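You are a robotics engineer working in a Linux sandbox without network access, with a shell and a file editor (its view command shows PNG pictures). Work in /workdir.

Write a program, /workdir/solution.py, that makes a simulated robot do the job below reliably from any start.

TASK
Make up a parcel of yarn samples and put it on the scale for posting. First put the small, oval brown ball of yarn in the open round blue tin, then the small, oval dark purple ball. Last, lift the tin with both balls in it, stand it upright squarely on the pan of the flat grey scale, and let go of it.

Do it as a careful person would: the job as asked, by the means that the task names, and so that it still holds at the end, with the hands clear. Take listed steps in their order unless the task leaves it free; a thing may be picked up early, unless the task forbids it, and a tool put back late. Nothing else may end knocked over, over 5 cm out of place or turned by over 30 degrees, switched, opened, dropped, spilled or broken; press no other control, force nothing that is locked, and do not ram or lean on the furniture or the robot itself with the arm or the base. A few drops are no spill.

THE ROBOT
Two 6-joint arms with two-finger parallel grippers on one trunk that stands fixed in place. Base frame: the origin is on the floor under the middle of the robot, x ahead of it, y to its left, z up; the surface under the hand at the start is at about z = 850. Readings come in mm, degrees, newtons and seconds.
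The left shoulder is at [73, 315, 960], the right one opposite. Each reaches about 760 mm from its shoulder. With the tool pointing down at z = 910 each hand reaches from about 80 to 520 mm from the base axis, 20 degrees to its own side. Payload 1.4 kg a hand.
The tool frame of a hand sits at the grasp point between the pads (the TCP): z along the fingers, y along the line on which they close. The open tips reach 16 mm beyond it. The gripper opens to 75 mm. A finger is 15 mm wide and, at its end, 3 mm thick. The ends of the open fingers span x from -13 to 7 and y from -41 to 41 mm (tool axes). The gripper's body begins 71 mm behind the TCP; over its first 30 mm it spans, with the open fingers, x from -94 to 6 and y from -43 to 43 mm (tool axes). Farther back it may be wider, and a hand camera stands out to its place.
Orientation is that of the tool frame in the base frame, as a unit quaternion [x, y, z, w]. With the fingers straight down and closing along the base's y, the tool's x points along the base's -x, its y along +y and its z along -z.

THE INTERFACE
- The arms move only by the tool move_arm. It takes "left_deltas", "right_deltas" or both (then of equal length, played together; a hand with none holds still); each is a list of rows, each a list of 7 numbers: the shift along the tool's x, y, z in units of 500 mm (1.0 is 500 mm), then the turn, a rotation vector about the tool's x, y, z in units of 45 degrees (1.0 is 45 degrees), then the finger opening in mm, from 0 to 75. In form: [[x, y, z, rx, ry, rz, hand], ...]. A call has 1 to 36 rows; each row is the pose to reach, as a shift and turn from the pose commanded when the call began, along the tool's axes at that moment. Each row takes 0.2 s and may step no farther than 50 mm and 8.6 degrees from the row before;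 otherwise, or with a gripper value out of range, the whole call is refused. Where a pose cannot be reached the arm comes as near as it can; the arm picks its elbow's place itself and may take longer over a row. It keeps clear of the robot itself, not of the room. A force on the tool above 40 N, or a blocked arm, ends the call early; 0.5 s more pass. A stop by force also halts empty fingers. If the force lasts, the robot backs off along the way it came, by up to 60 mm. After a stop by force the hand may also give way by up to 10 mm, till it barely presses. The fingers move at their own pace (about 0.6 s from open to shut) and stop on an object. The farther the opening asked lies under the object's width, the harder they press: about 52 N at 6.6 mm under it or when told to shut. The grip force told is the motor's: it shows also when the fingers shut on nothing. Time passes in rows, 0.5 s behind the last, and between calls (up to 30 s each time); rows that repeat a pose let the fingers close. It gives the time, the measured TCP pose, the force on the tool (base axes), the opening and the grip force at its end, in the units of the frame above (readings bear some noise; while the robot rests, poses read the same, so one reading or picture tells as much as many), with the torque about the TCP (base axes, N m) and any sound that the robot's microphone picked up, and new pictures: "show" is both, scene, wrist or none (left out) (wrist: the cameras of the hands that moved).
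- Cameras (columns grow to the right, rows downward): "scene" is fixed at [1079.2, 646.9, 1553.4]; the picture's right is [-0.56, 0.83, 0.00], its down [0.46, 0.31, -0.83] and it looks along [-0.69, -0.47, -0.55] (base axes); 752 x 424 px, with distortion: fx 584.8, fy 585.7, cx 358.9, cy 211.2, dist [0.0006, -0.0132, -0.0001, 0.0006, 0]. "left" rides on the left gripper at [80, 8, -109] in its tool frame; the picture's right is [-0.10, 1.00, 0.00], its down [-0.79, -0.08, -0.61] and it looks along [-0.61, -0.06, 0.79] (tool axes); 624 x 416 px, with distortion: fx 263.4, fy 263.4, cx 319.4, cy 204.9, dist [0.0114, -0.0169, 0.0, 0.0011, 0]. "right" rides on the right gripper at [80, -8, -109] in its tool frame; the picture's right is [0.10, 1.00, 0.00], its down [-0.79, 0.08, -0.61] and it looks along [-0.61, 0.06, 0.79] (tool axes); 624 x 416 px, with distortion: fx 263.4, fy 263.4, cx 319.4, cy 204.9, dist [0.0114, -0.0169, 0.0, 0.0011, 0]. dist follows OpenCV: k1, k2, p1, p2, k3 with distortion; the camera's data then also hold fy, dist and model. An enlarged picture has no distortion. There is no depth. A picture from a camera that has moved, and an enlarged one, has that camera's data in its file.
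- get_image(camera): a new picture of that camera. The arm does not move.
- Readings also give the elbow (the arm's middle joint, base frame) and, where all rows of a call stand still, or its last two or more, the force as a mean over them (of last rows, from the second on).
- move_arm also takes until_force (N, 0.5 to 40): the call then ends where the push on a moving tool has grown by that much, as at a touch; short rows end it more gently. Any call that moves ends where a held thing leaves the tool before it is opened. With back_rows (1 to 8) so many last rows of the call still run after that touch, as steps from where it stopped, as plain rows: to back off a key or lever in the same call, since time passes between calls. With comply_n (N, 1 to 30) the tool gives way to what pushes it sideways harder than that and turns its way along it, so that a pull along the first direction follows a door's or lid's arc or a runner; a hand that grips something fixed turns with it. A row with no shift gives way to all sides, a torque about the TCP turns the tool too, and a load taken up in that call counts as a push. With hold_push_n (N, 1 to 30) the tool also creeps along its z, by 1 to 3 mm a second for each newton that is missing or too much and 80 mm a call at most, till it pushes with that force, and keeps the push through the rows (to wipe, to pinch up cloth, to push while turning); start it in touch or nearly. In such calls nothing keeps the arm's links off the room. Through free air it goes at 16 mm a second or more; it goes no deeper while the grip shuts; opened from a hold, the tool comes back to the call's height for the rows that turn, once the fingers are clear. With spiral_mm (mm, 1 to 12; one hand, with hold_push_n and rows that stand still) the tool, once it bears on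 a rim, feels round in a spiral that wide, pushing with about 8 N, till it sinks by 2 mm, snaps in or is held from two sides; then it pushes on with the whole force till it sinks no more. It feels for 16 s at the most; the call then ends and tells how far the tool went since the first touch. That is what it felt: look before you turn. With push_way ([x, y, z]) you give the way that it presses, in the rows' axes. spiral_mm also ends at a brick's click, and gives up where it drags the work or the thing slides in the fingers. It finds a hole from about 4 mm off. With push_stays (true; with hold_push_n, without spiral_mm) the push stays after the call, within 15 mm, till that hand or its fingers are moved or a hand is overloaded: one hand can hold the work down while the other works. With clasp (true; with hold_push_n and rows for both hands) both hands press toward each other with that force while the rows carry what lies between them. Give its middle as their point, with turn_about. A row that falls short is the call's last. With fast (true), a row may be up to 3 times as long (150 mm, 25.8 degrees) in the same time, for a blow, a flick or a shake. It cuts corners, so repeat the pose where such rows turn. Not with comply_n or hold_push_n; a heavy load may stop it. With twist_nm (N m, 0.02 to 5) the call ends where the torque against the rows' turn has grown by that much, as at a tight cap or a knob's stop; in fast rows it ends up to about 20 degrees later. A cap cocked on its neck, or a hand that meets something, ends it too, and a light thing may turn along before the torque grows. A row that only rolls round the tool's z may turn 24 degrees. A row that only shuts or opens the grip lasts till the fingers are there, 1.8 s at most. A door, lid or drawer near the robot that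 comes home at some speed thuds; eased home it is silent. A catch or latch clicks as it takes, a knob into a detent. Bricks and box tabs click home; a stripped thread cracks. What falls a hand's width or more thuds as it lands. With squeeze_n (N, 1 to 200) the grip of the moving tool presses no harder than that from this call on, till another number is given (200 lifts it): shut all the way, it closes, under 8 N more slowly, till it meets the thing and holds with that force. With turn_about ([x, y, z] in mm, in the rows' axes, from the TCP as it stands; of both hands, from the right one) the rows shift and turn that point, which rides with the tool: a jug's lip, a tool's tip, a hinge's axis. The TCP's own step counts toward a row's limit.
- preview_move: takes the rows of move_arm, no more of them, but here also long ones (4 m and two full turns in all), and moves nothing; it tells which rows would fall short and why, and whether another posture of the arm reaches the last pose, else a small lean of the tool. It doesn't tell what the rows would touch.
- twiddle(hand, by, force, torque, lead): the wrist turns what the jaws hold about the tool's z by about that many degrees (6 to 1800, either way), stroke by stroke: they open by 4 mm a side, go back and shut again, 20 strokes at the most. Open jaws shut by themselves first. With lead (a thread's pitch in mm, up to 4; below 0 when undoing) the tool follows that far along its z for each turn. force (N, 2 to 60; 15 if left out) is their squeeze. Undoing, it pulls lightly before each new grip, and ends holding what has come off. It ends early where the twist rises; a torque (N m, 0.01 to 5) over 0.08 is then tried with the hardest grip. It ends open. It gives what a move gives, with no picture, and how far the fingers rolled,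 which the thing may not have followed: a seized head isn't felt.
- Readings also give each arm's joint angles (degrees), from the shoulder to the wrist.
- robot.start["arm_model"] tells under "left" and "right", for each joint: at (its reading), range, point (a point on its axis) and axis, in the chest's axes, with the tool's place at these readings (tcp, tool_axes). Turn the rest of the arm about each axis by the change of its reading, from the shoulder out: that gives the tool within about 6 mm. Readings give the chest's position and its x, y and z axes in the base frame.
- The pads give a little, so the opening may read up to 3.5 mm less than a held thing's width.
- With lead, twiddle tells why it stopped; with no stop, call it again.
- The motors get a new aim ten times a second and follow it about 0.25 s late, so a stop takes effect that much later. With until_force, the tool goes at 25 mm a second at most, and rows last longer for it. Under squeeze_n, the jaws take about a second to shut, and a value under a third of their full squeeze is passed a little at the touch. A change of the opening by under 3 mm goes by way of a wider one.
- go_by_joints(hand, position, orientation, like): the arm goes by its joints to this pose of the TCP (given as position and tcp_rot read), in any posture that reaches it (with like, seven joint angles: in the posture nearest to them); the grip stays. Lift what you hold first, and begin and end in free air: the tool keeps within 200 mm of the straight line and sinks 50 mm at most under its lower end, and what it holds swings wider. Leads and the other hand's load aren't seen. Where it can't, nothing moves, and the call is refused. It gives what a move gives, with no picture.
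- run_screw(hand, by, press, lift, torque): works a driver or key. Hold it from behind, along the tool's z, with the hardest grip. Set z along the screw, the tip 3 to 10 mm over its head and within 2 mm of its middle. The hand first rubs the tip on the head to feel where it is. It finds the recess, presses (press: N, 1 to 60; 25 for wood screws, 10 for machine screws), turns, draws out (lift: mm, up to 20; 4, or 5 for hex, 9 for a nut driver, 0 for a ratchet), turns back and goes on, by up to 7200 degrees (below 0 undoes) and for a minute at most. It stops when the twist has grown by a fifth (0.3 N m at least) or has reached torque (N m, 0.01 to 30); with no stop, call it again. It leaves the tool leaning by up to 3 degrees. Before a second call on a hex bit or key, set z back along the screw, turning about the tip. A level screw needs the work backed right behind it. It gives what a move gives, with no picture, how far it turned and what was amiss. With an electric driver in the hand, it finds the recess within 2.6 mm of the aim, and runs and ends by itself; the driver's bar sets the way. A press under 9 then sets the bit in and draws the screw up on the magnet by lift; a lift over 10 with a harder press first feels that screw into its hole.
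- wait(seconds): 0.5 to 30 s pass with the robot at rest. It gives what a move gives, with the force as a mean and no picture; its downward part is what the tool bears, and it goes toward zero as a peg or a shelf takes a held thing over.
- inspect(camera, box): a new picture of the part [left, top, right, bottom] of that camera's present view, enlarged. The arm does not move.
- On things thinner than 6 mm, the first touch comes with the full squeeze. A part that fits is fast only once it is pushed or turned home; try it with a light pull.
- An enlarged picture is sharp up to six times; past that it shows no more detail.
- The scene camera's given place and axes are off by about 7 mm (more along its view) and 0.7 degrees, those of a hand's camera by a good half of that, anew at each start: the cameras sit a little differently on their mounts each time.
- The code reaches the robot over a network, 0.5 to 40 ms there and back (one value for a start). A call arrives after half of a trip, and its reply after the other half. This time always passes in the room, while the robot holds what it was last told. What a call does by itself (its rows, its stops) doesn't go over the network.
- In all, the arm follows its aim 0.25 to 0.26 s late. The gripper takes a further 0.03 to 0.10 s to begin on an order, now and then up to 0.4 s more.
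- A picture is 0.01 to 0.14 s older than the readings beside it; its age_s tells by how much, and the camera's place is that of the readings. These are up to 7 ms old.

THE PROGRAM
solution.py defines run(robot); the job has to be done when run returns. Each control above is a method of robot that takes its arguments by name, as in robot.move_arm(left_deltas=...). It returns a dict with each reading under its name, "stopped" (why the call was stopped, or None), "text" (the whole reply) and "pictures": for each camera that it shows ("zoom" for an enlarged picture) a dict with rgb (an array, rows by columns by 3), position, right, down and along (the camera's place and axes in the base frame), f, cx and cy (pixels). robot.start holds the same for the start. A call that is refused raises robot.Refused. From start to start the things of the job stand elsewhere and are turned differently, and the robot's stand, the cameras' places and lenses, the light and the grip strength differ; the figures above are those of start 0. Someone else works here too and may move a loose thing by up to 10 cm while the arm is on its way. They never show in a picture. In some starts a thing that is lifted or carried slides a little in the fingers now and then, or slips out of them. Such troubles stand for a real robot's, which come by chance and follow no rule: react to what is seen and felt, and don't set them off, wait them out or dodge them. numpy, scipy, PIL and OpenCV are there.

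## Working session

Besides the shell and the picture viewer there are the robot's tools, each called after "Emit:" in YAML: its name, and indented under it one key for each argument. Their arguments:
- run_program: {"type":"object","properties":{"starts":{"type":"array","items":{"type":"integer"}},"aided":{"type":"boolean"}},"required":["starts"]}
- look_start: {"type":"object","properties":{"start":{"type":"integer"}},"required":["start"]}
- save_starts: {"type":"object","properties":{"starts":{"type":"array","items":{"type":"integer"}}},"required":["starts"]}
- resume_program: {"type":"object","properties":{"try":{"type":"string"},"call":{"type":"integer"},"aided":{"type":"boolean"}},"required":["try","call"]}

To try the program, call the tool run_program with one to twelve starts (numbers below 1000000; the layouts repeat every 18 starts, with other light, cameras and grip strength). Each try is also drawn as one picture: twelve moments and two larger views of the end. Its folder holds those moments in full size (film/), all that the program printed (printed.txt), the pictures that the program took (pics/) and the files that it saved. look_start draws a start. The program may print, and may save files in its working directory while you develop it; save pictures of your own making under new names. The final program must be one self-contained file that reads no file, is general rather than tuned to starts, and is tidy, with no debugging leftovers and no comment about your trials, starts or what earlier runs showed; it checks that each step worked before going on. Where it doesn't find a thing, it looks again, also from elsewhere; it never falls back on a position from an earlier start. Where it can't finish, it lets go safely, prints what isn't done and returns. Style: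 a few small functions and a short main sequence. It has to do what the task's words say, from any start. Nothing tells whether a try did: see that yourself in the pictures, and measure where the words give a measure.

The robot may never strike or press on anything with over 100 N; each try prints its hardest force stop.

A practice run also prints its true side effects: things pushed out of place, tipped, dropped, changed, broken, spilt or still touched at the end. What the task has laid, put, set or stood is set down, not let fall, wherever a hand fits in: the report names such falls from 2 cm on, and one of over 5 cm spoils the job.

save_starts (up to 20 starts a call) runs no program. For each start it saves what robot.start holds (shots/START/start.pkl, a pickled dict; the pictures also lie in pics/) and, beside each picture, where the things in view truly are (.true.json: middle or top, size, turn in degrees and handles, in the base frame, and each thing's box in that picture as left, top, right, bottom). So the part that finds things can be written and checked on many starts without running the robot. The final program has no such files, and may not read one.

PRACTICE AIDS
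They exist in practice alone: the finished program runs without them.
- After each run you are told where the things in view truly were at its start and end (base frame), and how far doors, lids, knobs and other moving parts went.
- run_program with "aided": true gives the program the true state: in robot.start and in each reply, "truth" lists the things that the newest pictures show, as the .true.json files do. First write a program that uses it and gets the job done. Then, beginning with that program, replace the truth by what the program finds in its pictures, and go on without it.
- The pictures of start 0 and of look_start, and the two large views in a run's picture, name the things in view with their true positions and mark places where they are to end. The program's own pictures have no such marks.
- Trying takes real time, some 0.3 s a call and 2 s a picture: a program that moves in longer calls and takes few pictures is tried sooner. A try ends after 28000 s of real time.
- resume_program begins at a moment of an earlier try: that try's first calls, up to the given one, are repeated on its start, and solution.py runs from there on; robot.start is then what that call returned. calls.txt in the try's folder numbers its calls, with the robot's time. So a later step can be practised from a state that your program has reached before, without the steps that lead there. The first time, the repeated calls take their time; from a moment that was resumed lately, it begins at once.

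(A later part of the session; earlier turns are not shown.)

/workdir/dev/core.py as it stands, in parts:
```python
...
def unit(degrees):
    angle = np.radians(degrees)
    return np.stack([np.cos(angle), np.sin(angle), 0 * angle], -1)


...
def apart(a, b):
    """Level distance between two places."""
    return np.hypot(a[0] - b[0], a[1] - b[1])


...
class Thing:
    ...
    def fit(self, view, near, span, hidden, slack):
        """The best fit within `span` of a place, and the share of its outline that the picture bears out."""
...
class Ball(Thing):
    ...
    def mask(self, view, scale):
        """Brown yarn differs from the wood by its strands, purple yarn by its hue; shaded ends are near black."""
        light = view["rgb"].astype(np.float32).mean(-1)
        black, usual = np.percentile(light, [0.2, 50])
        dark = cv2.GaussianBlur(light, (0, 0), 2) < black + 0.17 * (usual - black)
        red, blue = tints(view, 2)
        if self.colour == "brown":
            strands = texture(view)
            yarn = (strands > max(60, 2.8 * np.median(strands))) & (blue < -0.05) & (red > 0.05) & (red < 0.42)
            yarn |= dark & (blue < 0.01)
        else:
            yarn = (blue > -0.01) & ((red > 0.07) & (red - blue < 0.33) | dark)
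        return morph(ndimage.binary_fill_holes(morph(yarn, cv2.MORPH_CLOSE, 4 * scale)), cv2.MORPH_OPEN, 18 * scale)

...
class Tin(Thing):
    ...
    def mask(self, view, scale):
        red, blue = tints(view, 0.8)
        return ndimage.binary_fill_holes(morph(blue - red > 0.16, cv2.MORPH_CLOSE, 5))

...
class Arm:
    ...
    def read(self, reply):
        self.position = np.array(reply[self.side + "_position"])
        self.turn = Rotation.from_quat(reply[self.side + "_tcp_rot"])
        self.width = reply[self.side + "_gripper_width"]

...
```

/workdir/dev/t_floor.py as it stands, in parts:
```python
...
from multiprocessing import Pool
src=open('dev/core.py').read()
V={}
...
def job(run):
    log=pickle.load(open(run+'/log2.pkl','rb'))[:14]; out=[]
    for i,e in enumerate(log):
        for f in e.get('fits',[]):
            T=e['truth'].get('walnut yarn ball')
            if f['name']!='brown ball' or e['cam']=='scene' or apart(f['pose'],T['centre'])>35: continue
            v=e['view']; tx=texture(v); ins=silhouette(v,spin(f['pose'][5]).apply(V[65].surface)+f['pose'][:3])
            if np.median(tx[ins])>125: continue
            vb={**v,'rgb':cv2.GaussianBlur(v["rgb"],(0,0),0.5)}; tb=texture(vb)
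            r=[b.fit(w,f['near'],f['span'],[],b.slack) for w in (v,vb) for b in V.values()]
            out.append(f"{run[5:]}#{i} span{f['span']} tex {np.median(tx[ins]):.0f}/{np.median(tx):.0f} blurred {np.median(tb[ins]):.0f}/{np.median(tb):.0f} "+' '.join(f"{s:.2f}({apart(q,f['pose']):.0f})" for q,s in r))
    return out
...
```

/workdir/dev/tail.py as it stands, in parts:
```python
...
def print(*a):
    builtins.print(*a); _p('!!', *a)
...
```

Emit:
run_program:
  starts: [37,38,39,40,41,42,43,44,45,46,47,48]
  aided: true

```text
start 37: the program ran to its end; ended at 231 s after 137 calls; force stops 0; side effects: none; picture: runs/013_start37/film.png
truly, at the start (base frame, mm): walnut yarn ball middle [485.0, 100.0, 869.0], turned -90.0 degrees; sample tin middle [468.0, -48.0, 895.0], turned 159.0 degrees; damson yarn ball middle [603.0, 100.0, 869.0], turned -90.0 degrees; yarn scale pan top [558.0, -350.0, 868.0], turned -90.0 degrees; yarn scale tare button middle [454.0, -405.0, 869.0], slid to -0.0 (shut 0.0, open 2.0); yarn scale middle [540.0, -350.0, 859.0], turned -90.0 degrees; rust yarn cop middle [635.0, 525.0, 876.0], turned 83.0 degrees; lint roller middle [702.0, -549.0, 876.0], turned 0.0 degrees; maroon yarn cop middle [799.0, 327.0, 873.0], turned -6.0 degrees; navy yarn ball middle [706.0, 26.0, 873.0], turned -173.0 degrees; lint roller drum middle [758.0, -549.0, 876.0], turned to -0.0 degrees (shut 0.0, open 360.0)
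truly, at the end (base frame, mm): walnut yarn ball middle [573.0, -359.0, 891.0], turned -167.0 degrees; sample tin middle [553.0, -355.0, 913.0], turned 126.0 degrees; damson yarn ball middle [532.0, -354.0, 891.0], turned 12.0 degrees; yarn scale pan top [558.0, -350.0, 868.0], turned -90.0 degrees; yarn scale tare button middle [454.0, -405.0, 869.0], slid to -0.0 (shut 0.0, open 2.0); wad of wool waste middle [395.0, -705.0, 857.0], turned 10.0 degrees; wad of wool waste middle [450.0, -735.0, 857.0], turned -40.0 degrees; yarn scale middle [540.0, -350.0, 859.0], turned -90.0 degrees; rust yarn cop middle [635.0, 525.0, 876.0], turned 83.0 degrees
truly, parts that move: yarn scale tare button slides from 0 (shut) to 2 (open) mm: -0 at the start, -0 to -0 on the way, -0 at the end; lint roller drum turns from 0 (shut) to 360 (open) degrees: -0 at the start, -0 to -0 on the way, -0 at the end

start 38: the program ran to its end; ended at 232 s after 135 calls; force stops 0; side effects: none; picture: runs/013_start38/film.png
truly, at the start (base frame, mm): walnut yarn ball middle [485.0, 200.0, 869.0], turned -90.0 degrees; sample tin middle [468.0, -29.0, 895.0], turned 96.0 degrees; damson yarn ball middle [603.0, 200.0, 869.0], turned -90.0 degrees; yarn scale pan top [558.0, -250.0, 868.0], turned -90.0 degrees; yarn scale tare button middle [454.0, -305.0, 869.0], slid to -0.0 (shut 0.0, open 2.0); yarn scale middle [540.0, -250.0, 859.0], turned -90.0 degrees; lint roller middle [702.0, -449.0, 876.0], turned 0.0 degrees; wad of wool waste middle [510.0, -615.0, 857.0], turned -90.0 degrees; wad of wool waste middle [450.0, -635.0, 857.0], turned -40.0 degrees; navy yarn ball middle [706.0, 126.0, 873.0], turned -173.0 degrees; lint roller drum middle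 [758.0, -449.0, 876.0], turned to -0.0 degrees (shut 0.0, open 360.0); rust yarn cop middle [635.0, 625.0, 876.0], turned 83.0 degrees; maroon yarn cop middle [799.0, 427.0, 873.0], turned -6.0 degrees
truly, at the end (base frame, mm): walnut yarn ball middle [582.0, -263.0, 891.0], turned -164.0 degrees; sample tin middle [556.0, -253.0, 913.0], turned 70.0 degrees; damson yarn ball middle [530.0, -272.0, 891.0], turned 20.0 degrees; wad of wool waste middle [395.0, -605.0, 857.0], turned 10.0 degrees; wad of wool waste middle [450.0, -635.0, 857.0], turned -40.0 degrees; yarn scale tare button middle [454.0, -305.0, 869.0], slid to -0.0 (shut 0.0, open 2.0); wad of wool waste middle [510.0, -615.0, 857.0], turned -90.0 degrees; yarn scale middle [540.0, -250.0, 859.0], turned -90.0 degrees
truly, parts that move: yarn scale tare button slides from 0 (shut) to 2 (open) mm: -0 at the start, -0 to -0 on the way, -0 at the end; lint roller drum turns from 0 (shut) to 360 (open) degrees: -0 at the start, -0 to -0 on the way, -0 at the end

start 39: the program ran to its end; ended at 210 s after 117 calls; force stops 0; side effects: none; picture: runs/013_start39/film.png
truly, at the start (base frame, mm): walnut yarn ball middle [585.0, 200.0, 869.0], turned -90.0 degrees; sample tin middle [509.0, 58.0, 895.0], turned 0.0 degrees; damson yarn ball middle [703.0, 200.0, 869.0], turned -90.0 degrees; yarn scale pan top [658.0, -250.0, 868.0], turned -90.0 degrees; yarn scale tare button middle [554.0, -305.0, 869.0], slid to -0.0 (shut 0.0, open 2.0); yarn scale middle [640.0, -250.0, 859.0], turned -90.0 degrees; wad of wool waste middle [495.0, -605.0, 857.0], turned 10.0 degrees; wad of wool waste middle [550.0, -635.0, 857.0], turned -40.0 degrees; wad of wool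 waste middle [610.0, -615.0, 857.0], turned -90.0 degrees; lint roller middle [802.0, -449.0, 876.0], turned 0.0 degrees; navy yarn ball middle [806.0, 126.0, 873.0], turned -173.0 degrees
truly, at the end (base frame, mm): walnut yarn ball middle [693.0, -259.0, 891.0], turned -158.0 degrees; sample tin middle [657.0, -251.0, 913.0], turned -36.0 degrees; damson yarn ball middle [640.0, -260.0, 891.0], turned 19.0 degrees; yarn scale pan top [658.0, -250.0, 868.0], turned -90.0 degrees; wad of wool waste middle [495.0, -605.0, 857.0], turned 10.0 degrees; wad of wool waste middle [550.0, -635.0, 857.0], turned -40.0 degrees; yarn scale tare button middle [554.0, -305.0, 869.0], slid to -0.0 (shut 0.0, open 2.0)
truly, parts that move: yarn scale tare button slides from 0 (shut) to 2 (open) mm: -0 at the start, -0 to -0 on the way, -0 at the end; lint roller drum turns from 0 (shut) to 360 (open) degrees: -0 at the start, -0 to -0 on the way, -0 at the end

start 40: the program ran to its end; ended at 248 s after 144 calls; force stops 0; side effects: none; picture: runs/013_start40/film.png
truly, at the start (base frame, mm): walnut yarn ball middle [485.0, 200.0, 869.0], turned -90.0 degrees; sample tin middle [510.0, 37.0, 895.0], turned 159.0 degrees; damson yarn ball middle [603.0, 200.0, 869.0], turned -90.0 degrees; yarn scale pan top [558.0, -250.0, 868.0], turned -90.0 degrees; yarn scale tare button middle [454.0, -305.0, 869.0], slid to -0.0 (shut 0.0, open 2.0); yarn scale middle [540.0, -250.0, 859.0], turned -90.0 degrees; lint roller middle [702.0, -449.0, 876.0], turned 0.0 degrees; wad of wool waste middle [395.0, -605.0, 857.0], turned 10.0 degrees; wad of wool waste middle [510.0, -615.0, 857.0], turned -90.0 degrees; wad of wool waste middle [450.0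, -635.0, 857.0], turned -40.0 degrees; navy yarn ball middle [706.0, 126.0, 873.0], turned -173.0 degrees; lint roller drum middle [758.0, -449.0, 876.0], turned to -0.0 degrees (shut 0.0, open 360.0); rust yarn cop middle [635.0, 625.0, 876.0], turned 83.0 degrees; maroon yarn cop middle [799.0, 427.0, 873.0], turned -6.0 degrees
truly, at the end (base frame, mm): walnut yarn ball middle [582.0, -277.0, 891.0], turned 140.0 degrees; sample tin middle [549.0, -249.0, 913.0], turned 101.0 degrees; damson yarn ball middle [535.0, -259.0, 891.0], turned -42.0 degrees; yarn scale pan top [558.0, -250.0, 868.0], turned -90.0 degrees; wad of wool waste middle [395.0, -605.0, 857.0], turned 10.0 degrees; wad of wool waste middle [450.0, -635.0, 857.0], turned -40.0 degrees; yarn scale tare button middle [454.0, -305.0, 869.0], slid to -0.0 (shut 0.0, open 2.0); wad of wool waste middle [510.0, -615.0, 857.0], turned -90.0 degrees
truly, parts that move: yarn scale tare button slides from 0 (shut) to 2 (open) mm: -0 at the start, -0 to -0 on the way, -0 at the end; lint roller drum turns from 0 (shut) to 360 (open) degrees: -0 at the start, -0 to -0 on the way, -0 at the end
the right arm stopped: stopped in row 8 (right hand): the held thing left the tool; the commanded pose is now the measured one
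the right arm stopped: stopped in row 18 (right hand): the held thing left the tool; the commanded pose is now the measured one

start 41: the program ran to its end; ended at 216 s after 127 calls; force stops 0; side effects: none; picture: runs/013_start41/film.png
truly, at the start (base frame, mm): walnut yarn ball middle [485.0, 200.0, 869.0], turned -90.0 degrees; sample tin middle [543.0, 42.0, 895.0], turned 54.0 degrees; damson yarn ball middle [603.0, 200.0, 869.0], turned -90.0 degrees; yarn scale pan top [558.0, -250.0, 868.0], turned -90.0 degrees; yarn scale tare button middle [454.0, -305.0, 869.0], slid to -0.0 (shut 0.0, open 2.0); yarn scale middle [540.0, -250.0, 859.0], turned -90.0 degrees; lint roller middle [702.0, -449.0, 876.0], turned 0.0 degrees; wad of wool waste middle [395.0, -605.0, 857.0], turned 10.0 degrees; wad of wool waste middle [450.0, -635.0, 857.0], turned -40.0 degrees; navy yarn ball middle [706.0, 126.0, 873.0], turned -173.0 degrees; lint roller drum middle [758.0, -449.0, 876.0], turned to -0.0 degrees (shut 0.0, open 360.0); rust yarn cop middle [635.0, 625.0, 876.0], turned 83.0 degrees; maroon yarn cop middle [799.0, 427.0, 873.0], turned -6.0 degrees
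truly, at the end (base frame, mm): walnut yarn ball middle [583.0, -244.0, 891.0], turned -157.0 degrees; sample tin middle [554.0, -251.0, 913.0], turned 22.0 degrees; damson yarn ball middle [532.0, -264.0, 891.0], turned 31.0 degrees; yarn scale pan top [558.0, -250.0, 868.0], turned -90.0 degrees; wad of wool waste middle [395.0, -605.0, 857.0], turned 10.0 degrees; wad of wool waste middle [450.0, -635.0, 857.0], turned -40.0 degrees; yarn scale tare button middle [454.0, -305.0, 869.0], slid to -0.0 (shut 0.0, open 2.0); wad of wool waste middle [510.0, -615.0, 857.0], turned -90.0 degrees; yarn scale middle [540.0, -250.0, 859.0], turned -90.0 degrees
truly, parts that move: yarn scale tare button slides from 0 (shut) to 2 (open) mm: -0 at the start, -0 to -0 on the way, -0 at the end; lint roller drum turns from 0 (shut) to 360 (open) degrees: -0 at the start, -0 to -0 on the way, -0 at the end

start 42: the program ran to its end; ended at 215 s after 120 calls; force stops 0; side effects: none; picture: runs/013_start42/film.png
truly, at the start (base frame, mm): walnut yarn ball middle [535.0, 250.0, 869.0], turned -90.0 degrees; sample tin middle [476.0, 29.0, 895.0], turned 160.0 degrees; damson yarn ball middle [653.0, 250.0, 869.0], turned -90.0 degrees; yarn scale pan top [608.0, -200.0, 868.0], turned -90.0 degrees; yarn scale tare button middle [504.0, -255.0, 869.0], slid to -0.0 (shut 0.0, open 2.0); yarn scale middle [590.0, -200.0, 859.0], turned -90.0 degrees; wad of wool waste middle [500.0, -585.0, 857.0], turned -40.0 degrees; wad of wool waste middle [560.0, -565.0, 857.0], turned -90.0 degrees; lint roller middle [752.0, -399.0, 876.0], turned 0.0 degrees; navy yarn ball middle [756.0, 176.0, 873.0], turned -173.0 degrees; lint roller drum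 middle [808.0, -399.0, 876.0], turned to -0.0 degrees (shut 0.0, open 360.0)
truly, at the end (base frame, mm): walnut yarn ball middle [641.0, -212.0, 891.0], turned -173.0 degrees; sample tin middle [602.0, -202.0, 913.0], turned 131.0 degrees; damson yarn ball middle [586.0, -219.0, 891.0], turned 11.0 degrees; yarn scale pan top [608.0, -200.0, 868.0], turned -90.0 degrees; wad of wool waste middle [445.0, -555.0, 857.0], turned 10.0 degrees; wad of wool waste middle [500.0, -585.0, 857.0], turned -40.0 degrees; wad of wool waste middle [560.0, -565.0, 857.0], turned -90.0 degrees; yarn scale tare button middle [504.0, -255.0, 869.0], slid to -0.0 (shut 0.0, open 2.0)
truly, parts that move: yarn scale tare button slides from 0 (shut) to 2 (open) mm: -0 at the start, -0 to -0 on the way, -0 at the end; lint roller drum turns from 0 (shut) to 360 (open) degrees: -0 at the start, -0 to -0 on the way, -0 at the end

start 43: the program ran to its end; ended at 208 s after 120 calls; force stops 0; side effects: none; picture: runs/013_start43/film.png
truly, at the start (base frame, mm): walnut yarn ball middle [435.0, 200.0, 869.0], turned -90.0 degrees; sample tin middle [480.0, -15.0, 895.0], turned -93.0 degrees; damson yarn ball middle [553.0, 200.0, 869.0], turned -90.0 degrees; yarn scale pan top [508.0, -250.0, 868.0], turned -90.0 degrees; yarn scale tare button middle [404.0, -305.0, 869.0], slid to -0.0 (shut 0.0, open 2.0); yarn scale middle [490.0, -250.0, 859.0], turned -90.0 degrees; wad of wool waste middle [345.0, -605.0, 857.0], turned 10.0 degrees; navy yarn ball middle [656.0, 126.0, 873.0], turned -173.0 degrees; lint roller middle [652.0, -449.0, 876.0], turned 0.0 degrees; wad of wool waste middle [400.0, -635.0, 857.0], turned -40.0 degrees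; wad of wool waste middle [460.0, -615.0, 857.0], turned -90.0 degrees; rust yarn cop middle [585.0, 625.0, 876.0], turned 83.0 degrees; maroon yarn cop middle [749.0, 427.0, 873.0], turned -6.0 degrees; shaggy cream yarn cop middle [795.0, 198.0, 885.0], turned 74.0 degrees; silver marl yarn cop middle [788.0, 140.0, 914.0], turned 83.0 degrees; denim heather yarn cop middle [755.0, 85.0, 875.0], turned -70.0 degrees
truly, at the end (base frame, mm): walnut yarn ball middle [536.0, -258.0, 891.0], turned -138.0 degrees; sample tin middle [505.0, -249.0, 913.0], turned -109.0 degrees; damson yarn ball middle [511.0, -291.0, 891.0], turned 49.0 degrees; yarn scale pan top [508.0, -250.0, 868.0], turned -90.0 degrees; wad of wool waste middle [345.0, -605.0, 857.0], turned 10.0 degrees; wad of wool waste middle [400.0, -635.0, 857.0], turned -40.0 degrees; yarn scale tare button middle [404.0, -305.0, 869.0], slid to -0.0 (shut 0.0, open 2.0); wad of wool waste middle [460.0, -615.0, 857.0], turned -90.0 degrees; yarn scale middle [490.0, -250.0, 859.0], turned -90.0 degrees; lint roller middle [652.0, -449.0, 876.0], turned 0.0 degrees; rust yarn cop middle [585.0, 625.0, 876.0], turned 83.0 degrees; empty paper tube middle [550.0, -740.0, 864.0], turned 90.0 degrees
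truly, parts that move: yarn scale tare button slides from 0 (shut) to 2 (open) mm: -0 at the start, -0 to -0 on the way, -0 at the end; lint roller drum turns from 0 (shut) to 360 (open) degrees: -0 at the start, -0 to -0 on the way, -0 at the end

start 44: the program ran to its end; ended at 210 s after 117 calls; force stops 0; side effects: none; picture: runs/013_start44/film.png
truly, at the start (base frame, mm): walnut yarn ball middle [485.0, 250.0, 869.0], turned -90.0 degrees; sample tin middle [442.0, 31.0, 895.0], turned 130.0 degrees; damson yarn ball middle [603.0, 250.0, 869.0], turned -90.0 degrees; yarn scale pan top [558.0, -200.0, 868.0], turned -90.0 degrees; yarn scale tare button middle [454.0, -255.0, 869.0], slid to -0.0 (shut 0.0, open 2.0); yarn scale middle [540.0, -200.0, 859.0], turned -90.0 degrees; wad of wool waste middle [395.0, -555.0, 857.0], turned 10.0 degrees; lint roller middle [702.0, -399.0, 876.0], turned 0.0 degrees; wad of wool waste middle [510.0, -565.0, 857.0], turned -90.0 degrees; wad of wool waste middle [450.0, -585.0, 857.0], turned -40.0 degrees; navy yarn ball middle [706.0, 176.0, 873.0], turned -173.0 degrees; lint roller drum middle [758.0, -399.0, 876.0], turned to -0.0 degrees (shut 0.0, open 360.0); empty paper tube middle [600.0, -690.0, 864.0], turned 90.0 degrees; maroon yarn cop middle [799.0, 477.0, 873.0], turned -6.0 degrees; rust yarn cop middle [635.0, 675.0, 876.0], turned 83.0 degrees; denim heather yarn cop middle [805.0, 135.0, 875.0], turned -70.0 degrees
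truly, at the end (base frame, mm): walnut yarn ball middle [584.0, -192.0, 891.0], turned -149.0 degrees; sample tin middle [549.0, -197.0, 913.0], turned 105.0 degrees; damson yarn ball middle [522.0, -207.0, 891.0], turned -158.0 degrees; yarn scale pan top [558.0, -200.0, 868.0], turned -90.0 degrees; wad of wool waste middle [395.0, -555.0, 857.0], turned 10.0 degrees; wad of wool waste middle [450.0, -585.0, 857.0], turned -40.0 degrees; wad of wool waste middle [510.0, -565.0, 857.0], turned -90.0 degrees; yarn scale tare button middle [454.0, -255.0, 869.0], slid to -0.0 (shut 0.0, open 2.0)
truly, parts that move: yarn scale tare button slides from 0 (shut) to 2 (open) mm: -0 at the start, -0 to -0 on the way, -0 at the end; lint roller drum turns from 0 (shut) to 360 (open) degrees: -0 at the start, -0 to -0 on the way, -0 at the end

start 45: the program ran to its end; ended at 214 s after 123 calls; force stops 0; side effects: none; picture: runs/013_start45/film.png
truly, at the start (base frame, mm): walnut yarn ball middle [435.0, 150.0, 869.0], turned -90.0 degrees; sample tin middle [500.0, -64.0, 895.0], turned -80.0 degrees; damson yarn ball middle [553.0, 150.0, 869.0], turned -90.0 degrees; yarn scale pan top [508.0, -300.0, 868.0], turned -90.0 degrees; yarn scale tare button middle [404.0, -355.0, 869.0], slid to -0.0 (shut 0.0, open 2.0); yarn scale middle [490.0, -300.0, 859.0], turned -90.0 degrees; rust yarn cop middle [585.0, 575.0, 876.0], turned 83.0 degrees; navy yarn ball middle [656.0, 76.0, 873.0], turned -173.0 degrees; maroon yarn cop middle [749.0, 377.0, 873.0], turned -6.0 degrees; lint roller middle [652.0, -499.0, 876.0], turned 0.0 degrees; shaggy cream yarn cop middle [795.0, 148.0, 885.0], turned 74.0 degrees; cornflower blue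 yarn cop middle [829.0, 225.0, 869.0], turned -87.0 degrees; silver marl yarn cop middle [788.0, 90.0, 914.0], turned 83.0 degrees; lint roller drum middle [708.0, -499.0, 876.0], turned to -0.0 degrees (shut 0.0, open 360.0); denim heather yarn cop middle [755.0, 35.0, 875.0], turned -70.0 degrees
truly, at the end (base frame, mm): walnut yarn ball middle [537.0, -288.0, 891.0], turned -152.0 degrees; sample tin middle [507.0, -299.0, 913.0], turned -106.0 degrees; damson yarn ball middle [481.0, -315.0, 891.0], turned -154.0 degrees; yarn scale pan top [508.0, -300.0, 868.0], turned -90.0 degrees; wad of wool waste middle [345.0, -655.0, 857.0], turned 10.0 degrees; yarn scale tare button middle [404.0, -355.0, 869.0], slid to -0.0 (shut 0.0, open 2.0); wad of wool waste middle [400.0, -685.0, 857.0], turned -40.0 degrees; yarn scale middle [490.0, -300.0, 859.0], turned -90.0 degrees; rust yarn cop middle [585.0, 575.0, 876.0], turned 83.0 degrees; lint roller middle [652.0, -499.0, 876.0], turned 0.0 degrees
truly, parts that move: yarn scale tare button slides from 0 (shut) to 2 (open) mm: -0 at the start, -0 to -0 on the way, -0 at the end; lint roller drum turns from 0 (shut) to 360 (open) degrees: -0 at the start, -0 to -0 on the way, -0 at the end

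start 46: the program ran to its end; ended at 244 s after 139 calls; force stops 0; side effects: none; picture: runs/013_start46/film.png
truly, at the start (base frame, mm): walnut yarn ball middle [585.0, 200.0, 869.0], turned -90.0 degrees; sample tin middle [499.0, -3.0, 895.0], turned 95.0 degrees; damson yarn ball middle [703.0, 200.0, 869.0], turned -90.0 degrees; yarn scale pan top [658.0, -250.0, 868.0], turned -90.0 degrees; yarn scale tare button middle [554.0, -305.0, 869.0], slid to -0.0 (shut 0.0, open 2.0); yarn scale middle [640.0, -250.0, 859.0], turned -90.0 degrees; wad of wool waste middle [495.0, -605.0, 857.0], turned 10.0 degrees; wad of wool waste middle [550.0, -635.0, 857.0], turned -40.0 degrees; wad of wool waste middle [610.0, -615.0, 857.0], turned -90.0 degrees; lint roller middle [802.0, -449.0, 876.0], turned 0.0 degrees; navy yarn ball middle [806.0, 126.0, 873.0], turned -173.0 degrees
truly, at the end (base frame, mm): walnut yarn ball middle [691.0, -263.0, 891.0], turned 179.0 degrees; sample tin middle [654.0, -253.0, 913.0], turned 65.0 degrees; damson yarn ball middle [652.0, -296.0, 892.0], turned 13.0 degrees; wad of wool waste middle [495.0, -605.0, 857.0], turned 10.0 degrees; wad of wool waste middle [550.0, -635.0, 857.0], turned -40.0 degrees; yarn scale tare button middle [554.0, -305.0, 869.0], slid to -0.0 (shut 0.0, open 2.0)
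truly, parts that move: yarn scale tare button slides from 0 (shut) to 2 (open) mm: -0 at the start, -0 to -0 on the way, -0 at the end; lint roller drum turns from 0 (shut) to 360 (open) degrees: -0 at the start, -0 to -0 on the way, -0 at the end

start 47: the program ran to its end; ended at 215 s after 126 calls; force stops 0; side effects: none; picture: runs/013_start47/film.png
truly, at the start (base frame, mm): walnut yarn ball middle [435.0, 250.0, 869.0], turned -90.0 degrees; sample tin middle [470.0, 34.0, 895.0], turned -88.0 degrees; damson yarn ball middle [553.0, 250.0, 869.0], turned -90.0 degrees; yarn scale pan top [508.0, -200.0, 868.0], turned -90.0 degrees; yarn scale tare button middle [404.0, -255.0, 869.0], slid to -0.0 (shut 0.0, open 2.0); yarn scale middle [490.0, -200.0, 859.0], turned -90.0 degrees; wad of wool waste middle [345.0, -555.0, 857.0], turned 10.0 degrees; wad of wool waste middle [400.0, -585.0, 857.0], turned -40.0 degrees; wad of wool waste middle [460.0, -565.0, 857.0], turned -90.0 degrees; lint roller middle [652.0, -399.0, 876.0], turned 0.0 degrees; navy yarn ball middle [656.0, 176.0, 873.0], turned -173.0 degrees; lint roller drum middle [708.0, -399.0, 876.0], turned to -0.0 degrees (shut 0.0, open 360.0)
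truly, at the end (base frame, mm): walnut yarn ball middle [535.0, -189.0, 891.0], turned -141.0 degrees; sample tin middle [500.0, -198.0, 913.0], turned -111.0 degrees; damson yarn ball middle [472.0, -208.0, 892.0], turned 32.0 degrees; yarn scale pan top [508.0, -200.0, 868.0], turned -90.0 degrees; wad of wool waste middle [345.0, -555.0, 857.0], turned 10.0 degrees; wad of wool waste middle [400.0, -585.0, 857.0], turned -40.0 degrees; wad of wool waste middle [460.0, -565.0, 857.0], turned -90.0 degrees; yarn scale tare button middle [404.0, -255.0, 869.0], slid to -0.0 (shut 0.0, open 2.0); empty paper tube middle [550.0, -690.0, 864.0], turned 90.0 degrees; rust yarn cop middle [585.0, 675.0, 876.0], turned 83.0 degrees
truly, parts that move: yarn scale tare button slides from 0 (shut) to 2 (open) mm: -0 at the start, -0 to -0 on the way, -0 at the end; lint roller drum turns from 0 (shut) to 360 (open) degrees: -0 at the start, -0 to -0 on the way, -0 at the end

start 48: the program ran to its end; ended at 235 s after 134 calls; force stops 0; side effects: none; picture: runs/013_start48/film.png
truly, at the start (base frame, mm): walnut yarn ball middle [485.0, 200.0, 869.0], turned -90.0 degrees; sample tin middle [414.0, -40.0, 895.0], turned 161.0 degrees; damson yarn ball middle [603.0, 200.0, 869.0], turned -90.0 degrees; yarn scale pan top [558.0, -250.0, 868.0], turned -90.0 degrees; yarn scale tare button middle [454.0, -305.0, 869.0], slid to -0.0 (shut 0.0, open 2.0); yarn scale middle [540.0, -250.0, 859.0], turned -90.0 degrees; lint roller middle [702.0, -449.0, 876.0], turned 0.0 degrees; wad of wool waste middle [395.0, -605.0, 857.0], turned 10.0 degrees; wad of wool waste middle [510.0, -615.0, 857.0], turned -90.0 degrees; wad of wool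 waste middle [450.0, -635.0, 857.0], turned -40.0 degrees; navy yarn ball middle [706.0, 126.0, 873.0], turned -173.0 degrees; lint roller drum middle [758.0, -449.0, 876.0], turned to -0.0 degrees (shut 0.0, open 360.0); rust yarn cop middle [635.0, 625.0, 876.0], turned 83.0 degrees; maroon yarn cop middle [799.0, 427.0, 873.0], turned -6.0 degrees
truly, at the end (base frame, mm): walnut yarn ball middle [582.0, -248.0, 891.0], turned -150.0 degrees; sample tin middle [549.0, -247.0, 913.0], turned 146.0 degrees; damson yarn ball middle [516.0, -270.0, 891.0], turned -153.0 degrees; wad of wool waste middle [395.0, -605.0, 857.0], turned 10.0 degrees; wad of wool waste middle [450.0, -635.0, 857.0], turned -40.0 degrees; yarn scale tare button middle [454.0, -305.0, 869.0], slid to -0.0 (shut 0.0, open 2.0); wad of wool waste middle [510.0, -615.0, 857.0], turned -90.0 degrees
truly, parts that move: yarn scale tare button slides from 0 (shut) to 2 (open) mm: -0 at the start, -0 to -0 on the way, -0 at the end; lint roller drum turns from 0 (shut) to 360 (open) degrees: -0 at the start, -0 to -0 on the way, -0 at the end
```

```bash
cd /workdir && python dev/sum.py '013*' | cut -c1-330; python - <<'EOF'
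import glob,re,numpy as np,pickle,sys
sys.path.insert(0,'dev')
from core import *
D=[]
for run in sorted(glob.glob('runs/011*')+glob.glob('runs/013*')):
    log=pickle.load(open(run+'/log2.pkl','rb')); row=[]
    for i,e in enumerate(log):
        if e['tag']=='tin14':
            t=e['fits'][0]['pose']; s=log[i-1]['fits'][0]['pose']
            pan=s[:3]+18*unit((s[5]+90)%180-90); meas=(t[:3]-pan)
            true=np.array(e['truth']['sample tin']['centre'])-np.array(e['truth']['yarn scale']['centre'])-(18,0,54)
            row.append(f"m{meas.round().astype(int)} t{true[:2].round().astype(int)}"); D.append(meas-true)
    print(run[9:],*row,sep=' | ')
D=np.array(D); print(D.mean(0),D.std(0), np.corrcoef(D.T).round(2))
EOF
```

```text
013_start37 tin at ['564,-344,913', '559,-344,913', '553,-355,913', '554,-350,913'] | low: ['#7 s brown ball 0.6'] | 
013_start38 tin at ['560,-239,913'] | low: [] | 
013_start39 tin at ['657,-251,913'] | low: ['#1 l tin 0.68', '#2 l tin 0.69', '#4 s brown ball 0.69', '#7 l tin 0.69', '#8 l tin 0.7', '#10 l tin 0.69', '#13 s purple ball 0.65', '#16 l tin 0.69', '#17 l tin 0.7'] | 122:TEXT ["right hand out of reach, approached as far as the arm can: row 1 (row 1: the arm can't take that pose f
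013_start40 tin at ['568,-242,913', '549,-249,913'] | low: [] | 99:TEXT [] stopped in row 8 (right hand): the held thing left the tool; the commanded pose is now the measured on ; 101:!! the right arm stopped: stopped in row 8 (right hand): the held thing left the tool; the commanded pose is n ; 116:TEXT [] stopped in row 18 (ri
013_start41 tin at ['554,-251,913'] | low: ['#21 l brown ball 0.5', '#22 l brown ball 0.32', '#23 l brown ball 0.62', '#24 l brown ball 0.71'] | 
013_start42 tin at ['616,-200,913'] | low: ['#4 s brown ball 0.69'] | 
013_start43 tin at ['535,-241,913', '505,-249,913'] | low: ['#24 r tin 0.75'] | 
013_start44 tin at ['573,-192,913'] | low: [] | 
013_start45 tin at ['515,-300,913', '507,-299,913'] | low: [] | 
013_start46 tin at [] | low: ['#0 s tin 0.74'] | 
013_start47 tin at ['508,-186,913'] | low: [] | 
013_start48 tin at ['574,-242,913', '549,-247,913'] | low: ['#10 l tin 0.57'] | 14:MOVED sample tin (414, -40, 895)->(495, -23, 895)
start11 | m[ 7  6 -1] t[2 5] | m[-2  4 -1] t[-7  4]
start24 | m[ 6 -5  1] t[ 3 -5] | m[ 1 -3  1] t[-2 -4]
start25 | m[15 -5 -1] t[12 -5] | m[ 6 -1 -7] t[ 0 -3]
start26 | m[ 5 13 -1] t[ 1 12] | m[-5  0 -3] t[-8 -1]
start29 | m[ 8 12  1] t[ 5 11] | m[-8 -3  0] t[-11  -3]
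start30 | m[12 -7  1] t[ 9 -7] | m[4 1 1] t[1 1]
start31 | m[11  6 -1] t[7 6] | m[ 4  2 -1] t[-1  1]
start33 | m[-1  5  0] t[-4  4]
start35 | m[11 -7 -3] t[ 7 -7] | m[-2 -5 -3] t[-5 -5]
start36 | m[ 12 -11  -2] t[  8 -11] | m[ 4 -2 -1] t[ 0 -2]
start37
start6 | m[12 -8 -3] t[ 8 -9] | m[ 1 -1 -2] t[-3 -1]
start37 | m[10  6 -4] t[6 6] | m[ 5  6 -4] t[1 6] | m[-1 -5 -3] t[-5 -5]
start38 | m[ 6 12 -2] t[ 2 11] | m[-7  2 -1] t[-11   1] | m[ 2 -2 -2] t[-2 -3]
start39 | m[3 0 0] t[-1 -1]
start40 | m[13  8  0] t[10  8] | m[-6  1  0] t[-9  1]
start41 | m[-1  0  0] t[-4 -1]
start42 | m[13  0 -1] t[8 0] | m[-3 -2 -1] t[-6 -2]
start43 | m[25 10 -1] t[22  9] | m[-1  2  1] t[-3  1]
start44 | m[19  8  1] t[15  8] | m[-5  3 -1] t[-9  3]
start45 | m[12 -1 -1] t[7 0] | m[3 0 0] t[-1  1]
start46 | m[ 8 12  2] t[ 5 12] | m[-11  -6   2] t[-13  -6] | m[-1 -3  0] t[-4 -3]
start47 | m[ 4 15 -1] t[ 0 14] | m[-4  2 -1] t[-8  2]
start48 | m[20  8 -2] t[16  8] | m[-6  4  0] t[-9  3]
[ 3.62476291  0.3898106  -0.93312073] [0.74512568 0.53940926 1.71016552] [[ 1.    0.14 -0.59]
 [ 0.14  1.   -0.38]
 [-0.59 -0.38  1.  ]]
```

```bash
cd /workdir && n=$(grep -n "scale near" runs/013_start40/full.txt | head -1 | cut -d: -f1); tail -n +$n runs/013_start40/full.txt | grep -v "yarn ball" | cut -c1-130 | head -75
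```

```text
   see#18 scene scale near [420,-90,868] 100 -> [325,-25,866] [-1.9,1.4,1.9] 0.41 no 
   see#19 scene scale near [420,-270,868] 100 -> [538,-241,860] [1.0,-0.0,-0.0] 1.0 OK ERR[-2,9,-8]
135-141 r [424,-255,1010] hd 7 tilt 25 err [-3,-3,-2] F [-4,-1,-2] w 74.9
   see#20 right scale near [538,-241,868] 90 -> [533,-246,861] [0.7,1.3,-0.7] 1.0 OK ERR[-7,4,-7]
   see#21 right scale near [538,-241,868] 90 -> [536,-247,864] [0.1,-0.1,-0.8] 1.0 OK ERR[-4,3,-4]
141-146 r [418,-39,1010] hd 36 tilt 25 err [-1,1,2] F [-4,-4,-2] w 74.9
   see#22 right tin near [511,29,857] 90 -> [507,35,850] [0.9,0.6,-0.0] 0.92 OK ERR[-3,-2,0]
146-149 r [427,47,1010] hd 82 tilt 35 err [0,0,0] F [-6,-4,-2] w 49.9
149-151 r [427,47,980] hd 82 tilt 35 err [-1,1,-1] F [3,2,1] w 49.9
151-154 r [427,47,920] hd 82 tilt 35 err [-1,0,1] F [2,2,1] w 49.9
      TRUTH sample tin [510,37,895] -> [505,39,898] 160.0 2
   grip 0 2.7 [425,47,920]
      TRUTH sample tin [505,39,898] -> [506,38,895] 153.0 0
      TEXT [] stopped in row 8 (right hand): the held thing left the tool; the commanded pose is now the measured one
155-158 r [439,56,988] hd 82 tilt 35 err [-2,0,6] F [-1,0,0] w 0.0
!! the right arm stopped: stopped in row 8 (right hand): the held thing left the tool; the commanded pose is now the measured one
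   grip 50 49.9 [437,56,994]
159-160 r [437,56,1010] hd 82 tilt 36 err [-1,0,5] F [-4,-4,-2] w 49.9
160-162 r [415,-34,1010] hd 37 tilt 25 err [0,3,-9] F [4,3,1] w 49.9
   see#23 right tin near [507,35,850] 90 -> [506,33,850] [1.1,0.6,0.0] 0.93 OK ERR[0,-5,0]
162-165 r [422,42,1010] hd 82 tilt 30 err [2,-5,8] F [-4,-3,-2] w 49.9
165-167 r [426,45,980] hd 82 tilt 30 err [0,0,3] F [1,0,3] w 49.9
167-172 r [426,45,920] hd 82 tilt 30 err [-1,1,0] F [0,-1,-2] w 49.9
      TRUTH sample tin [506,38,895] -> [502,44,900] 157.0 3
   grip 0 3.1 [423,45,920]
      TRUTH sample tin [502,44,900] -> [502,41,954] 157.0 3
      TRUTH sample tin [502,41,954] -> [509,47,960] 158.0 3
      TRUTH sample tin [509,47,960] -> [512,48,961] 157.0 4
173-177 r [434,51,988] hd 82 tilt 30 err [-2,-1,-5] F [-1,-1,-6] w 3.1
      TRUTH sample tin [512,48,961] -> [532,-48,895] 120.0 0
      TEXT [] stopped in row 18 (right hand): the held thing left the tool; the commanded pose is now the measured one
177-181 r [498,-197,988] hd 51 tilt 30 err [-4,86,15] F [-3,-1,-1] w 0.0
!! the right arm stopped: stopped in row 18 (right hand): the held thing left the tool; the commanded pose is now the measured one
   grip 50 50.0 [493,-110,1002]
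182-184 r [414,-35,1010] hd 37 tilt 25 err [0,0,2] F [-3,-4,-2] w 50.0
   see#24 right tin near [506,33,850] 90 -> [530,-50,846] [0.8,0.5,0.0] 0.92 OK ERR[-2,-2,-4]
184-186 r [428,-104,1010] hd 28 tilt 25 err [0,3,-5] F [4,3,2] w 50.0
   see#25 right tin near [530,-50,846] 90 -> [532,-51,848] [1.0,0.5,-0.0] 0.92 OK ERR[0,-3,-2]
186-189 r [422,-260,1010] hd 6 tilt 25 err [0,-1,1] F [4,2,2] w 50.0
   see#26 right scale near [536,-247,864] 90 -> [537,-250,864] [0.3,-0.2,-1.0] 1.0 OK ERR[-3,0,-4]
189-194 r [454,-27,1010] hd 73 tilt 25 err [0,-4,6] F [-5,-4,-4] w 50.0
194-196 r [454,-27,978] hd 73 tilt 25 err [-1,1,-2] F [5,3,2] w 50.0
196-198 r [454,-27,918] hd 73 tilt 25 err [0,1,2] F [4,2,2] w 50.0
      TRUTH sample tin [532,-48,895] -> [531,-40,898] 125.0 2
   grip 0 2.7 [453,-25,920]
      TRUTH sample tin [531,-40,898] -> [530,-38,951] 125.0 2
      TRUTH sample tin [530,-38,951] -> [540,-34,959] 126.0 2
      TRUTH sample tin [540,-34,959] -> [543,-33,964] 125.0 2
199-203 r [467,-20,988] hd 73 tilt 25 err [-1,0,-1] F [-8,-5,-8] w 2.7
      TRUTH sample tin [543,-33,964] -> [564,-237,959] 103.0 2
      TRUTH sample tin [564,-237,959] -> [561,-242,960] 103.0 1
203-209 r [498,-199,988] hd 51 tilt 25 err [-1,1,-6] F [2,1,-4] w 2.7
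      TRUTH sample tin [561,-242,960] -> [565,-242,932] 103.0 2
209-211 r [498,-199,949] hd 51 tilt 25 err [2,1,4] F [6,2,-2] w 2.7
      TRUTH sample tin [565,-242,932] -> [567,-242,917] 103.0 3
   push [502,-198,937] F [8,2,2] t 214.2 t: 214.2
214-215 r [498,-199,937] hd 51 tilt 25 err [3,0,0] F [1,0,-2] w 2.7
      TRUTH sample tin [567,-242,917] -> [568,-242,913] 103.0 0
   grip 50 49.9 [514,-200,944]
216-218 r [498,-199,994] hd 51 tilt 25 err [1,-3,8] F [-6,0,-2] w 49.9
218-221 r [446,-262,1010] hd 6 tilt 25 err [2,3,-5] F [5,1,2] w 49.9
   see#27 right tin near [561,-250,864] 90 -> [569,-243,863] [0.4,0.9,0.0] 0.93 OK ERR[1,-1,-5]
221-222 r [422,-262,1010] hd 6 tilt 25 err [2,-1,2] F [3,0,2] w 49.9
   see#28 right scale near [537,-250,864] 90 -> [537,-249,864] [-0.0,-0.6,-1.1] 1.0 OK ERR[-3,1,-4]
   see#29 right tin near [569,-243,863] 14 -> [568,-242,864] [0.0,0.0,-0.0] 0.94 OK ERR[0,0,-4]
222-226 r [498,-199,1010] hd 51 tilt 25 err [-3,-4,2] F [-6,-1,-3] w 49.9
226-227 r [498,-199,994] hd 51 tilt 25 err [0,0,3] F [-2,-1,0] w 49.9
227-229 r [498,-199,934] hd 51 tilt 25 err [0,1,-2] F [2,0,2] w 49.9
      TRUTH sample tin [568,-242,913] -> [564,-242,918] 101.0 3
   grip 0 2.8 [498,-196,932]
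      TRUTH sample tin [564,-242,918] -> [553,-242,917] 102.0 3
      TRUTH sample tin [553,-242,917] -> [550,-244,917] 102.0 3
      TRUTH sample tin [550,-244,917] -> [548,-247,917] 102.0 3
230-234 r [485,-207,932] hd 51 tilt 25 err [-2,2,0] F [-2,1,-1] w 2.8
      TRUTH sample tin [548,-247,917] -> [549,-249,913] 101.0 0
```

```bash
cd /workdir && python dev/show2.py dev/a.png 3 0.8 013_start41:21-25 013_start39:2,8,13,4; grep "see#" runs/013_start41/full.txt | sed -n '1,8p;20,27p' | cut -c1-140; sed -n 120,124p runs/013_start39/full.txt | cut -c1-300
```

```text
   see#0 scene tin near [420,90,850] 100 -> [538,32,848] [-0.6,-0.4,0.0] 0.9 OK ERR[-5,-10,-2]
   see#1 left tin near [538,32,850] 90 -> [550,32,858] [-1.3,-2.7,-0.0] 0.9 OK ERR[7,-10,8]
   see#2 left tin near [538,32,850] 90 -> [542,36,853] [-0.2,0.1,-0.0] 0.89 OK ERR[-1,-6,3]
   see#3 scene brown ball near [420,90,869] 100 -> [483,183,867] [-0.0,-0.0,7.6] 0.54 no 
   see#4 scene brown ball near [600,90,869] 100 -> [485,182,869] [-0.0,-0.0,7.2] 0.52 no 
   see#5 scene brown ball near [420,270,869] 100 -> [484,182,869] [-0.0,-0.0,7.6] 0.56 no 
   see#6 scene brown ball near [600,270,869] 100 -> [485,182,870] [-0.0,0.0,11.5] 0.52 no 
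   see#7 scene brown ball near [420,-90,869] 100 -> [301,-163,870] [0.0,0.0,-7.9] 0.42 no 
   see#19 scene brown ball near [600,-450,869] 100 -> [500,-550,869] [0.0,0.0,-90.0] 0.0 no 
   see#20 scene brown ball near [780,-450,869] 100 -> [680,-550,869] [0.0,0.0,-90.0] 0.0 no 
   see#21 left brown ball near [420,90,869] 90 -> [482,186,871] [0.0,0.0,-16.7] 0.5 no 
   see#22 left brown ball near [600,90,869] 90 -> [525,191,869] [-0.0,-0.0,-51.0] 0.32 no 
   see#23 left brown ball near [420,270,869] 90 -> [470,206,878] [-0.0,-0.0,3.7] 0.62 OK ERR[-15,6,9]
   see#24 left brown ball near [470,206,878] 90 -> [471,202,882] [-0.0,-0.0,0.9] 0.71 OK ERR[-14,2,13]
   see#25 left brown ball near [471,202,882] 25 -> [476,200,880] [-0.0,0.0,0.1] 1.0 OK ERR[-9,0,11]
   see#26 left tin near [542,36,853] 90 -> [543,35,852] [-0.1,-0.1,-0.0] 0.87 OK ERR[0,-7,2]
      TRUTH walnut yarn ball [694,-259,896] -> [693,-259,891] -158.0 90
      TRUTH sample tin [658,-251,916] -> [657,-251,913] -36.0 0
      TRUTH damson yarn ball [641,-261,894] -> [640,-260,891] 19.0 90
      TEXT ["right hand out of reach, approached as far as the arm can: row 1 (row 1: the arm can't take that pose from this posture; short by 0.0 mm and 4.0 degrees)"] None
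   grip 50 49.8 [604,-196,931]
```

View /workdir/dev/a.png

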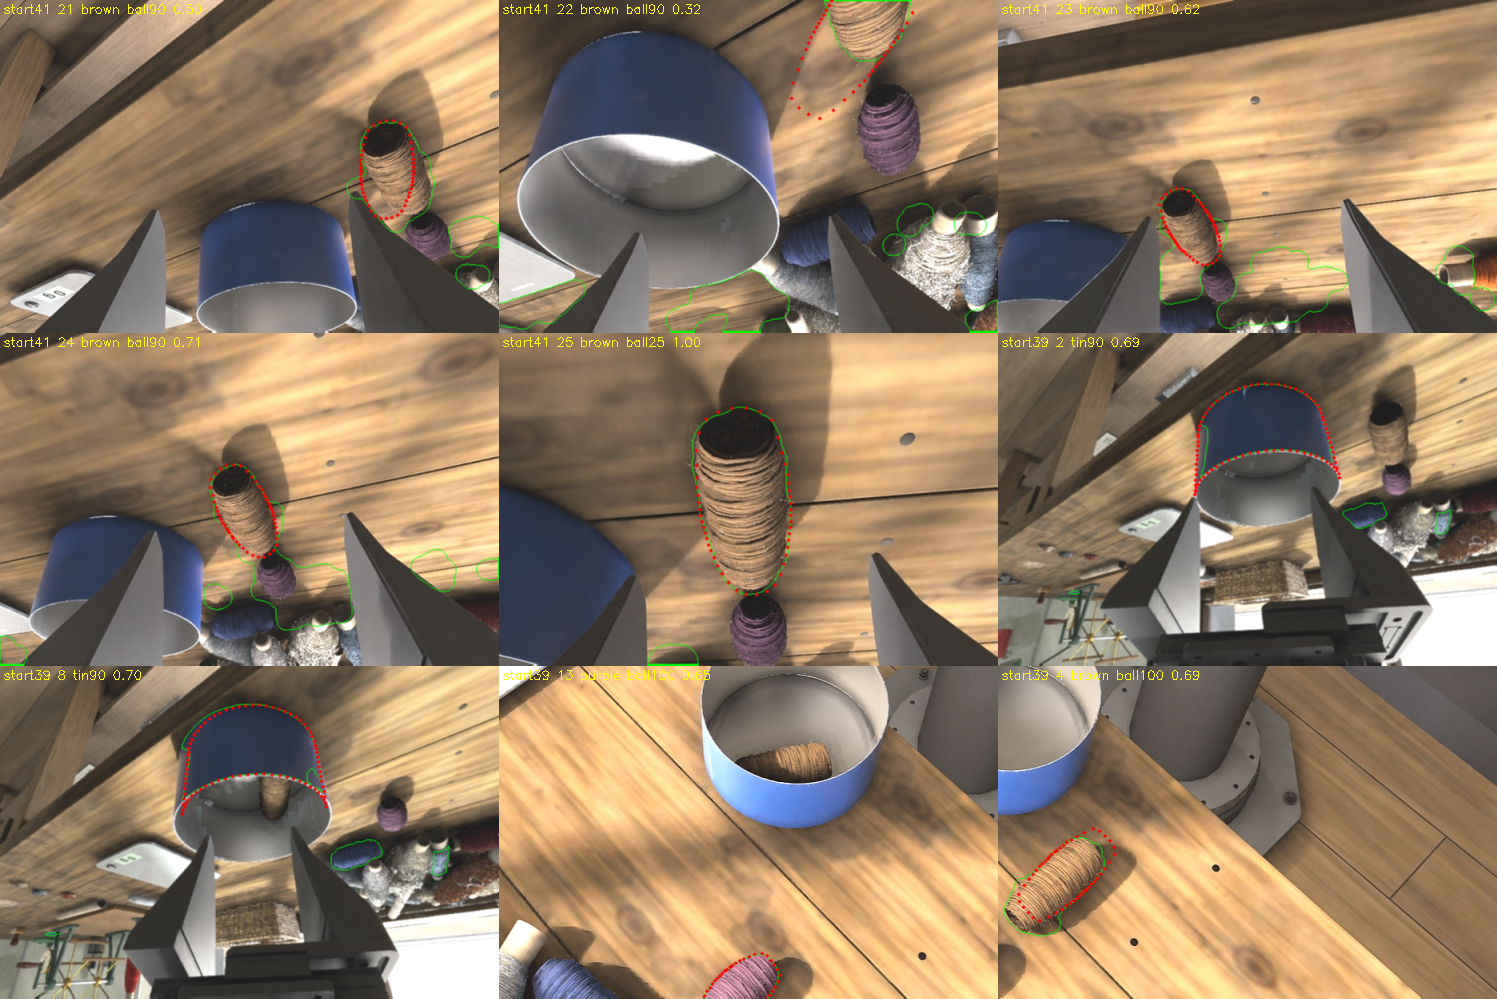

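```bash
cd /workdir && cat > dev/t_floor2.py <<'EOF'
import sys,pickle,glob,re,time; sys.path.insert(0,'dev')
from core import *
from multiprocessing import Pool
src=open('dev/core.py').read()
def var(a,b,cls,*args):
    assert a in src; ns={}; exec(src.replace(a,b),ns); return ns[cls](*args)
a='max(60, 2.8 * np.median(strands))'
B=[var(a,x,'Ball','brown',90,21,.3) for x in [a]+[f'max(58, {k} * np.percentile(strands[(blue < -0.1) & (red > 0.1) & (red < 0.3)], 99))' for k in (.45,.55,.65)]]
a='blue - red > 0.16'
TN=[var(a,f'blue - red > {k}','Tin') for k in (.16,.12,.08,.04)]
def job(run):
    log=pickle.load(open(run+'/log2.pkl','rb'))[:45]; out=[]; nt=0
    for i,e in enumerate(log):
        for f in e.get('fits',[]):
            if f['name']=='brown ball': T=e['truth'].get('walnut yarn ball'); V=B
            elif f['name']=='tin': T=e['truth'].get('sample tin'); V=TN
            else: continue
            if T is None or apart(f['pose'],T['centre'])>30 or f['share']<.5 or np.abs(f['near']-T['centre'])[:2].max()>f['span']: continue
            if f['name']=='tin':
                nt+=1
                if f['share']>.85 and nt%6!=3 or e['cam']=='scene' or f['span']==14: continue
            r=[b.fit(e['view'],f['near'],f['span'],[],b.slack) for b in V]
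            out.append((f['name'],e['cam']=='scene',f['span'],f'{run[5:]}#{i}',[s for q,s in r],[apart(q,T['centre']) for q,s in r]))
    return out
runs=sorted(r for g in sys.argv[1:] for r in glob.glob('runs/'+g))
R=sum(Pool(2).map(job,runs,1),[]); pickle.dump(R,open('/tmp/G.pkl','wb'))
np.set_printoptions(suppress=True,precision=2,linewidth=200)
for k in sorted({r[:3] for r in R}):
    a=[r for r in R if r[:3]==k]; S=np.array([r[4] for r in a]); E=np.array([r[5] for r in a])
    print(k,len(a),'share mean',S.mean(0),'min',S.min(0),'err mean',E.mean(0),'max',E.max(0))
    for r in sorted(a,key=lambda r:min(r[4]))[:5]: print('    ',r[3],np.array(r[4]),np.array(r[5]).round())
EOF
time python dev/t_floor2.py '010*' '011*' '013*'
```

```text
('brown ball', False, 25) 35 share mean [0.99 0.75 0.61 0.48] min [0.96 0.48 0.33 0.23] err mean [ 7.35  6.44  7.58 13.69] max [15.14 14.65 33.67 44.83]
     013_start38#9 [1.   0.56 0.52 0.23] [10. 11. 13. 37.]
     011_start24#6 [1.   0.54 0.48 0.25] [ 4.  8. 10. 28.]
     011_start36#7 [0.98 0.48 0.33 0.29] [ 2.  3.  3. 11.]
     013_start46#8 [1.   0.54 0.46 0.29] [ 7.  8.  7. 10.]
     011_start26#7 [1.   0.54 0.52 0.31] [8. 3. 3. 2.]
('brown ball', False, 90) 36 share mean [0.9  0.81 0.52 0.3 ] min [0.62 0.23 0.21 0.  ] err mean [10.58  8.3  13.98 24.66] max [ 20.02  43.91  45.79 117.91]
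     013_start45#8 [0.77 0.98 0.52 0.  ] [  6.   3.  12. 118.]
     011_start29#5 [0.88 0.75 0.54 0.19] [19. 12. 12. 38.]
     010_start22#5 [0.94 0.83 0.58 0.21] [13.  6.  7. 42.]
     011_start31#24 [0.96 0.9  0.38 0.21] [12.  6.  6. 37.]
     011_start36#6 [0.94 0.23 0.21 0.21] [ 1. 44. 27. 33.]
('brown ball', True, 100) 18 share mean [0.87 0.89 0.84 0.7 ] min [0.56 0.56 0.54 0.46] err mean [13.62 12.47 13.35 13.58] max [25.4  22.74 24.62 21.31]
     013_start47#4 [0.96 1.   0.9  0.46] [14. 11.  7. 13.]
     011_start37#7 [0.6  0.56 0.54 0.54] [25. 23. 22. 20.]
     013_start37#7 [0.6  0.56 0.54 0.54] [25. 21. 22. 21.]
     010_start14#4 [0.98 0.96 0.65 0.56] [ 9.  9. 11.  5.]
     011_start29#4 [0.96 1.   0.98 0.56] [11. 10.  9. 11.]
('tin', False, 90) 127 share mean [0.85 0.86 0.88 0.89] min [0.57 0.58 0.62 0.57] err mean [9.87 9.53 9.25 9.06] max [26.11 26.04 24.39 24.18]
     013_start43#22 [0.8  0.81 0.73 0.57] [13. 12. 10.  6.]
     013_start48#10 [0.57 0.58 0.62 0.58] [3. 2. 4. 3.]
     013_start39#7 [0.69 0.64 0.7  0.81] [19.  6.  7.  8.]
     013_start39#1 [0.68 0.7  0.75 0.77] [5. 6. 5. 5.]
     013_start39#2 [0.69 0.73 0.76 0.82] [6. 6. 7. 8.]
real	3m1.297s
user	5m33.857s
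sys	0m20.163s
```

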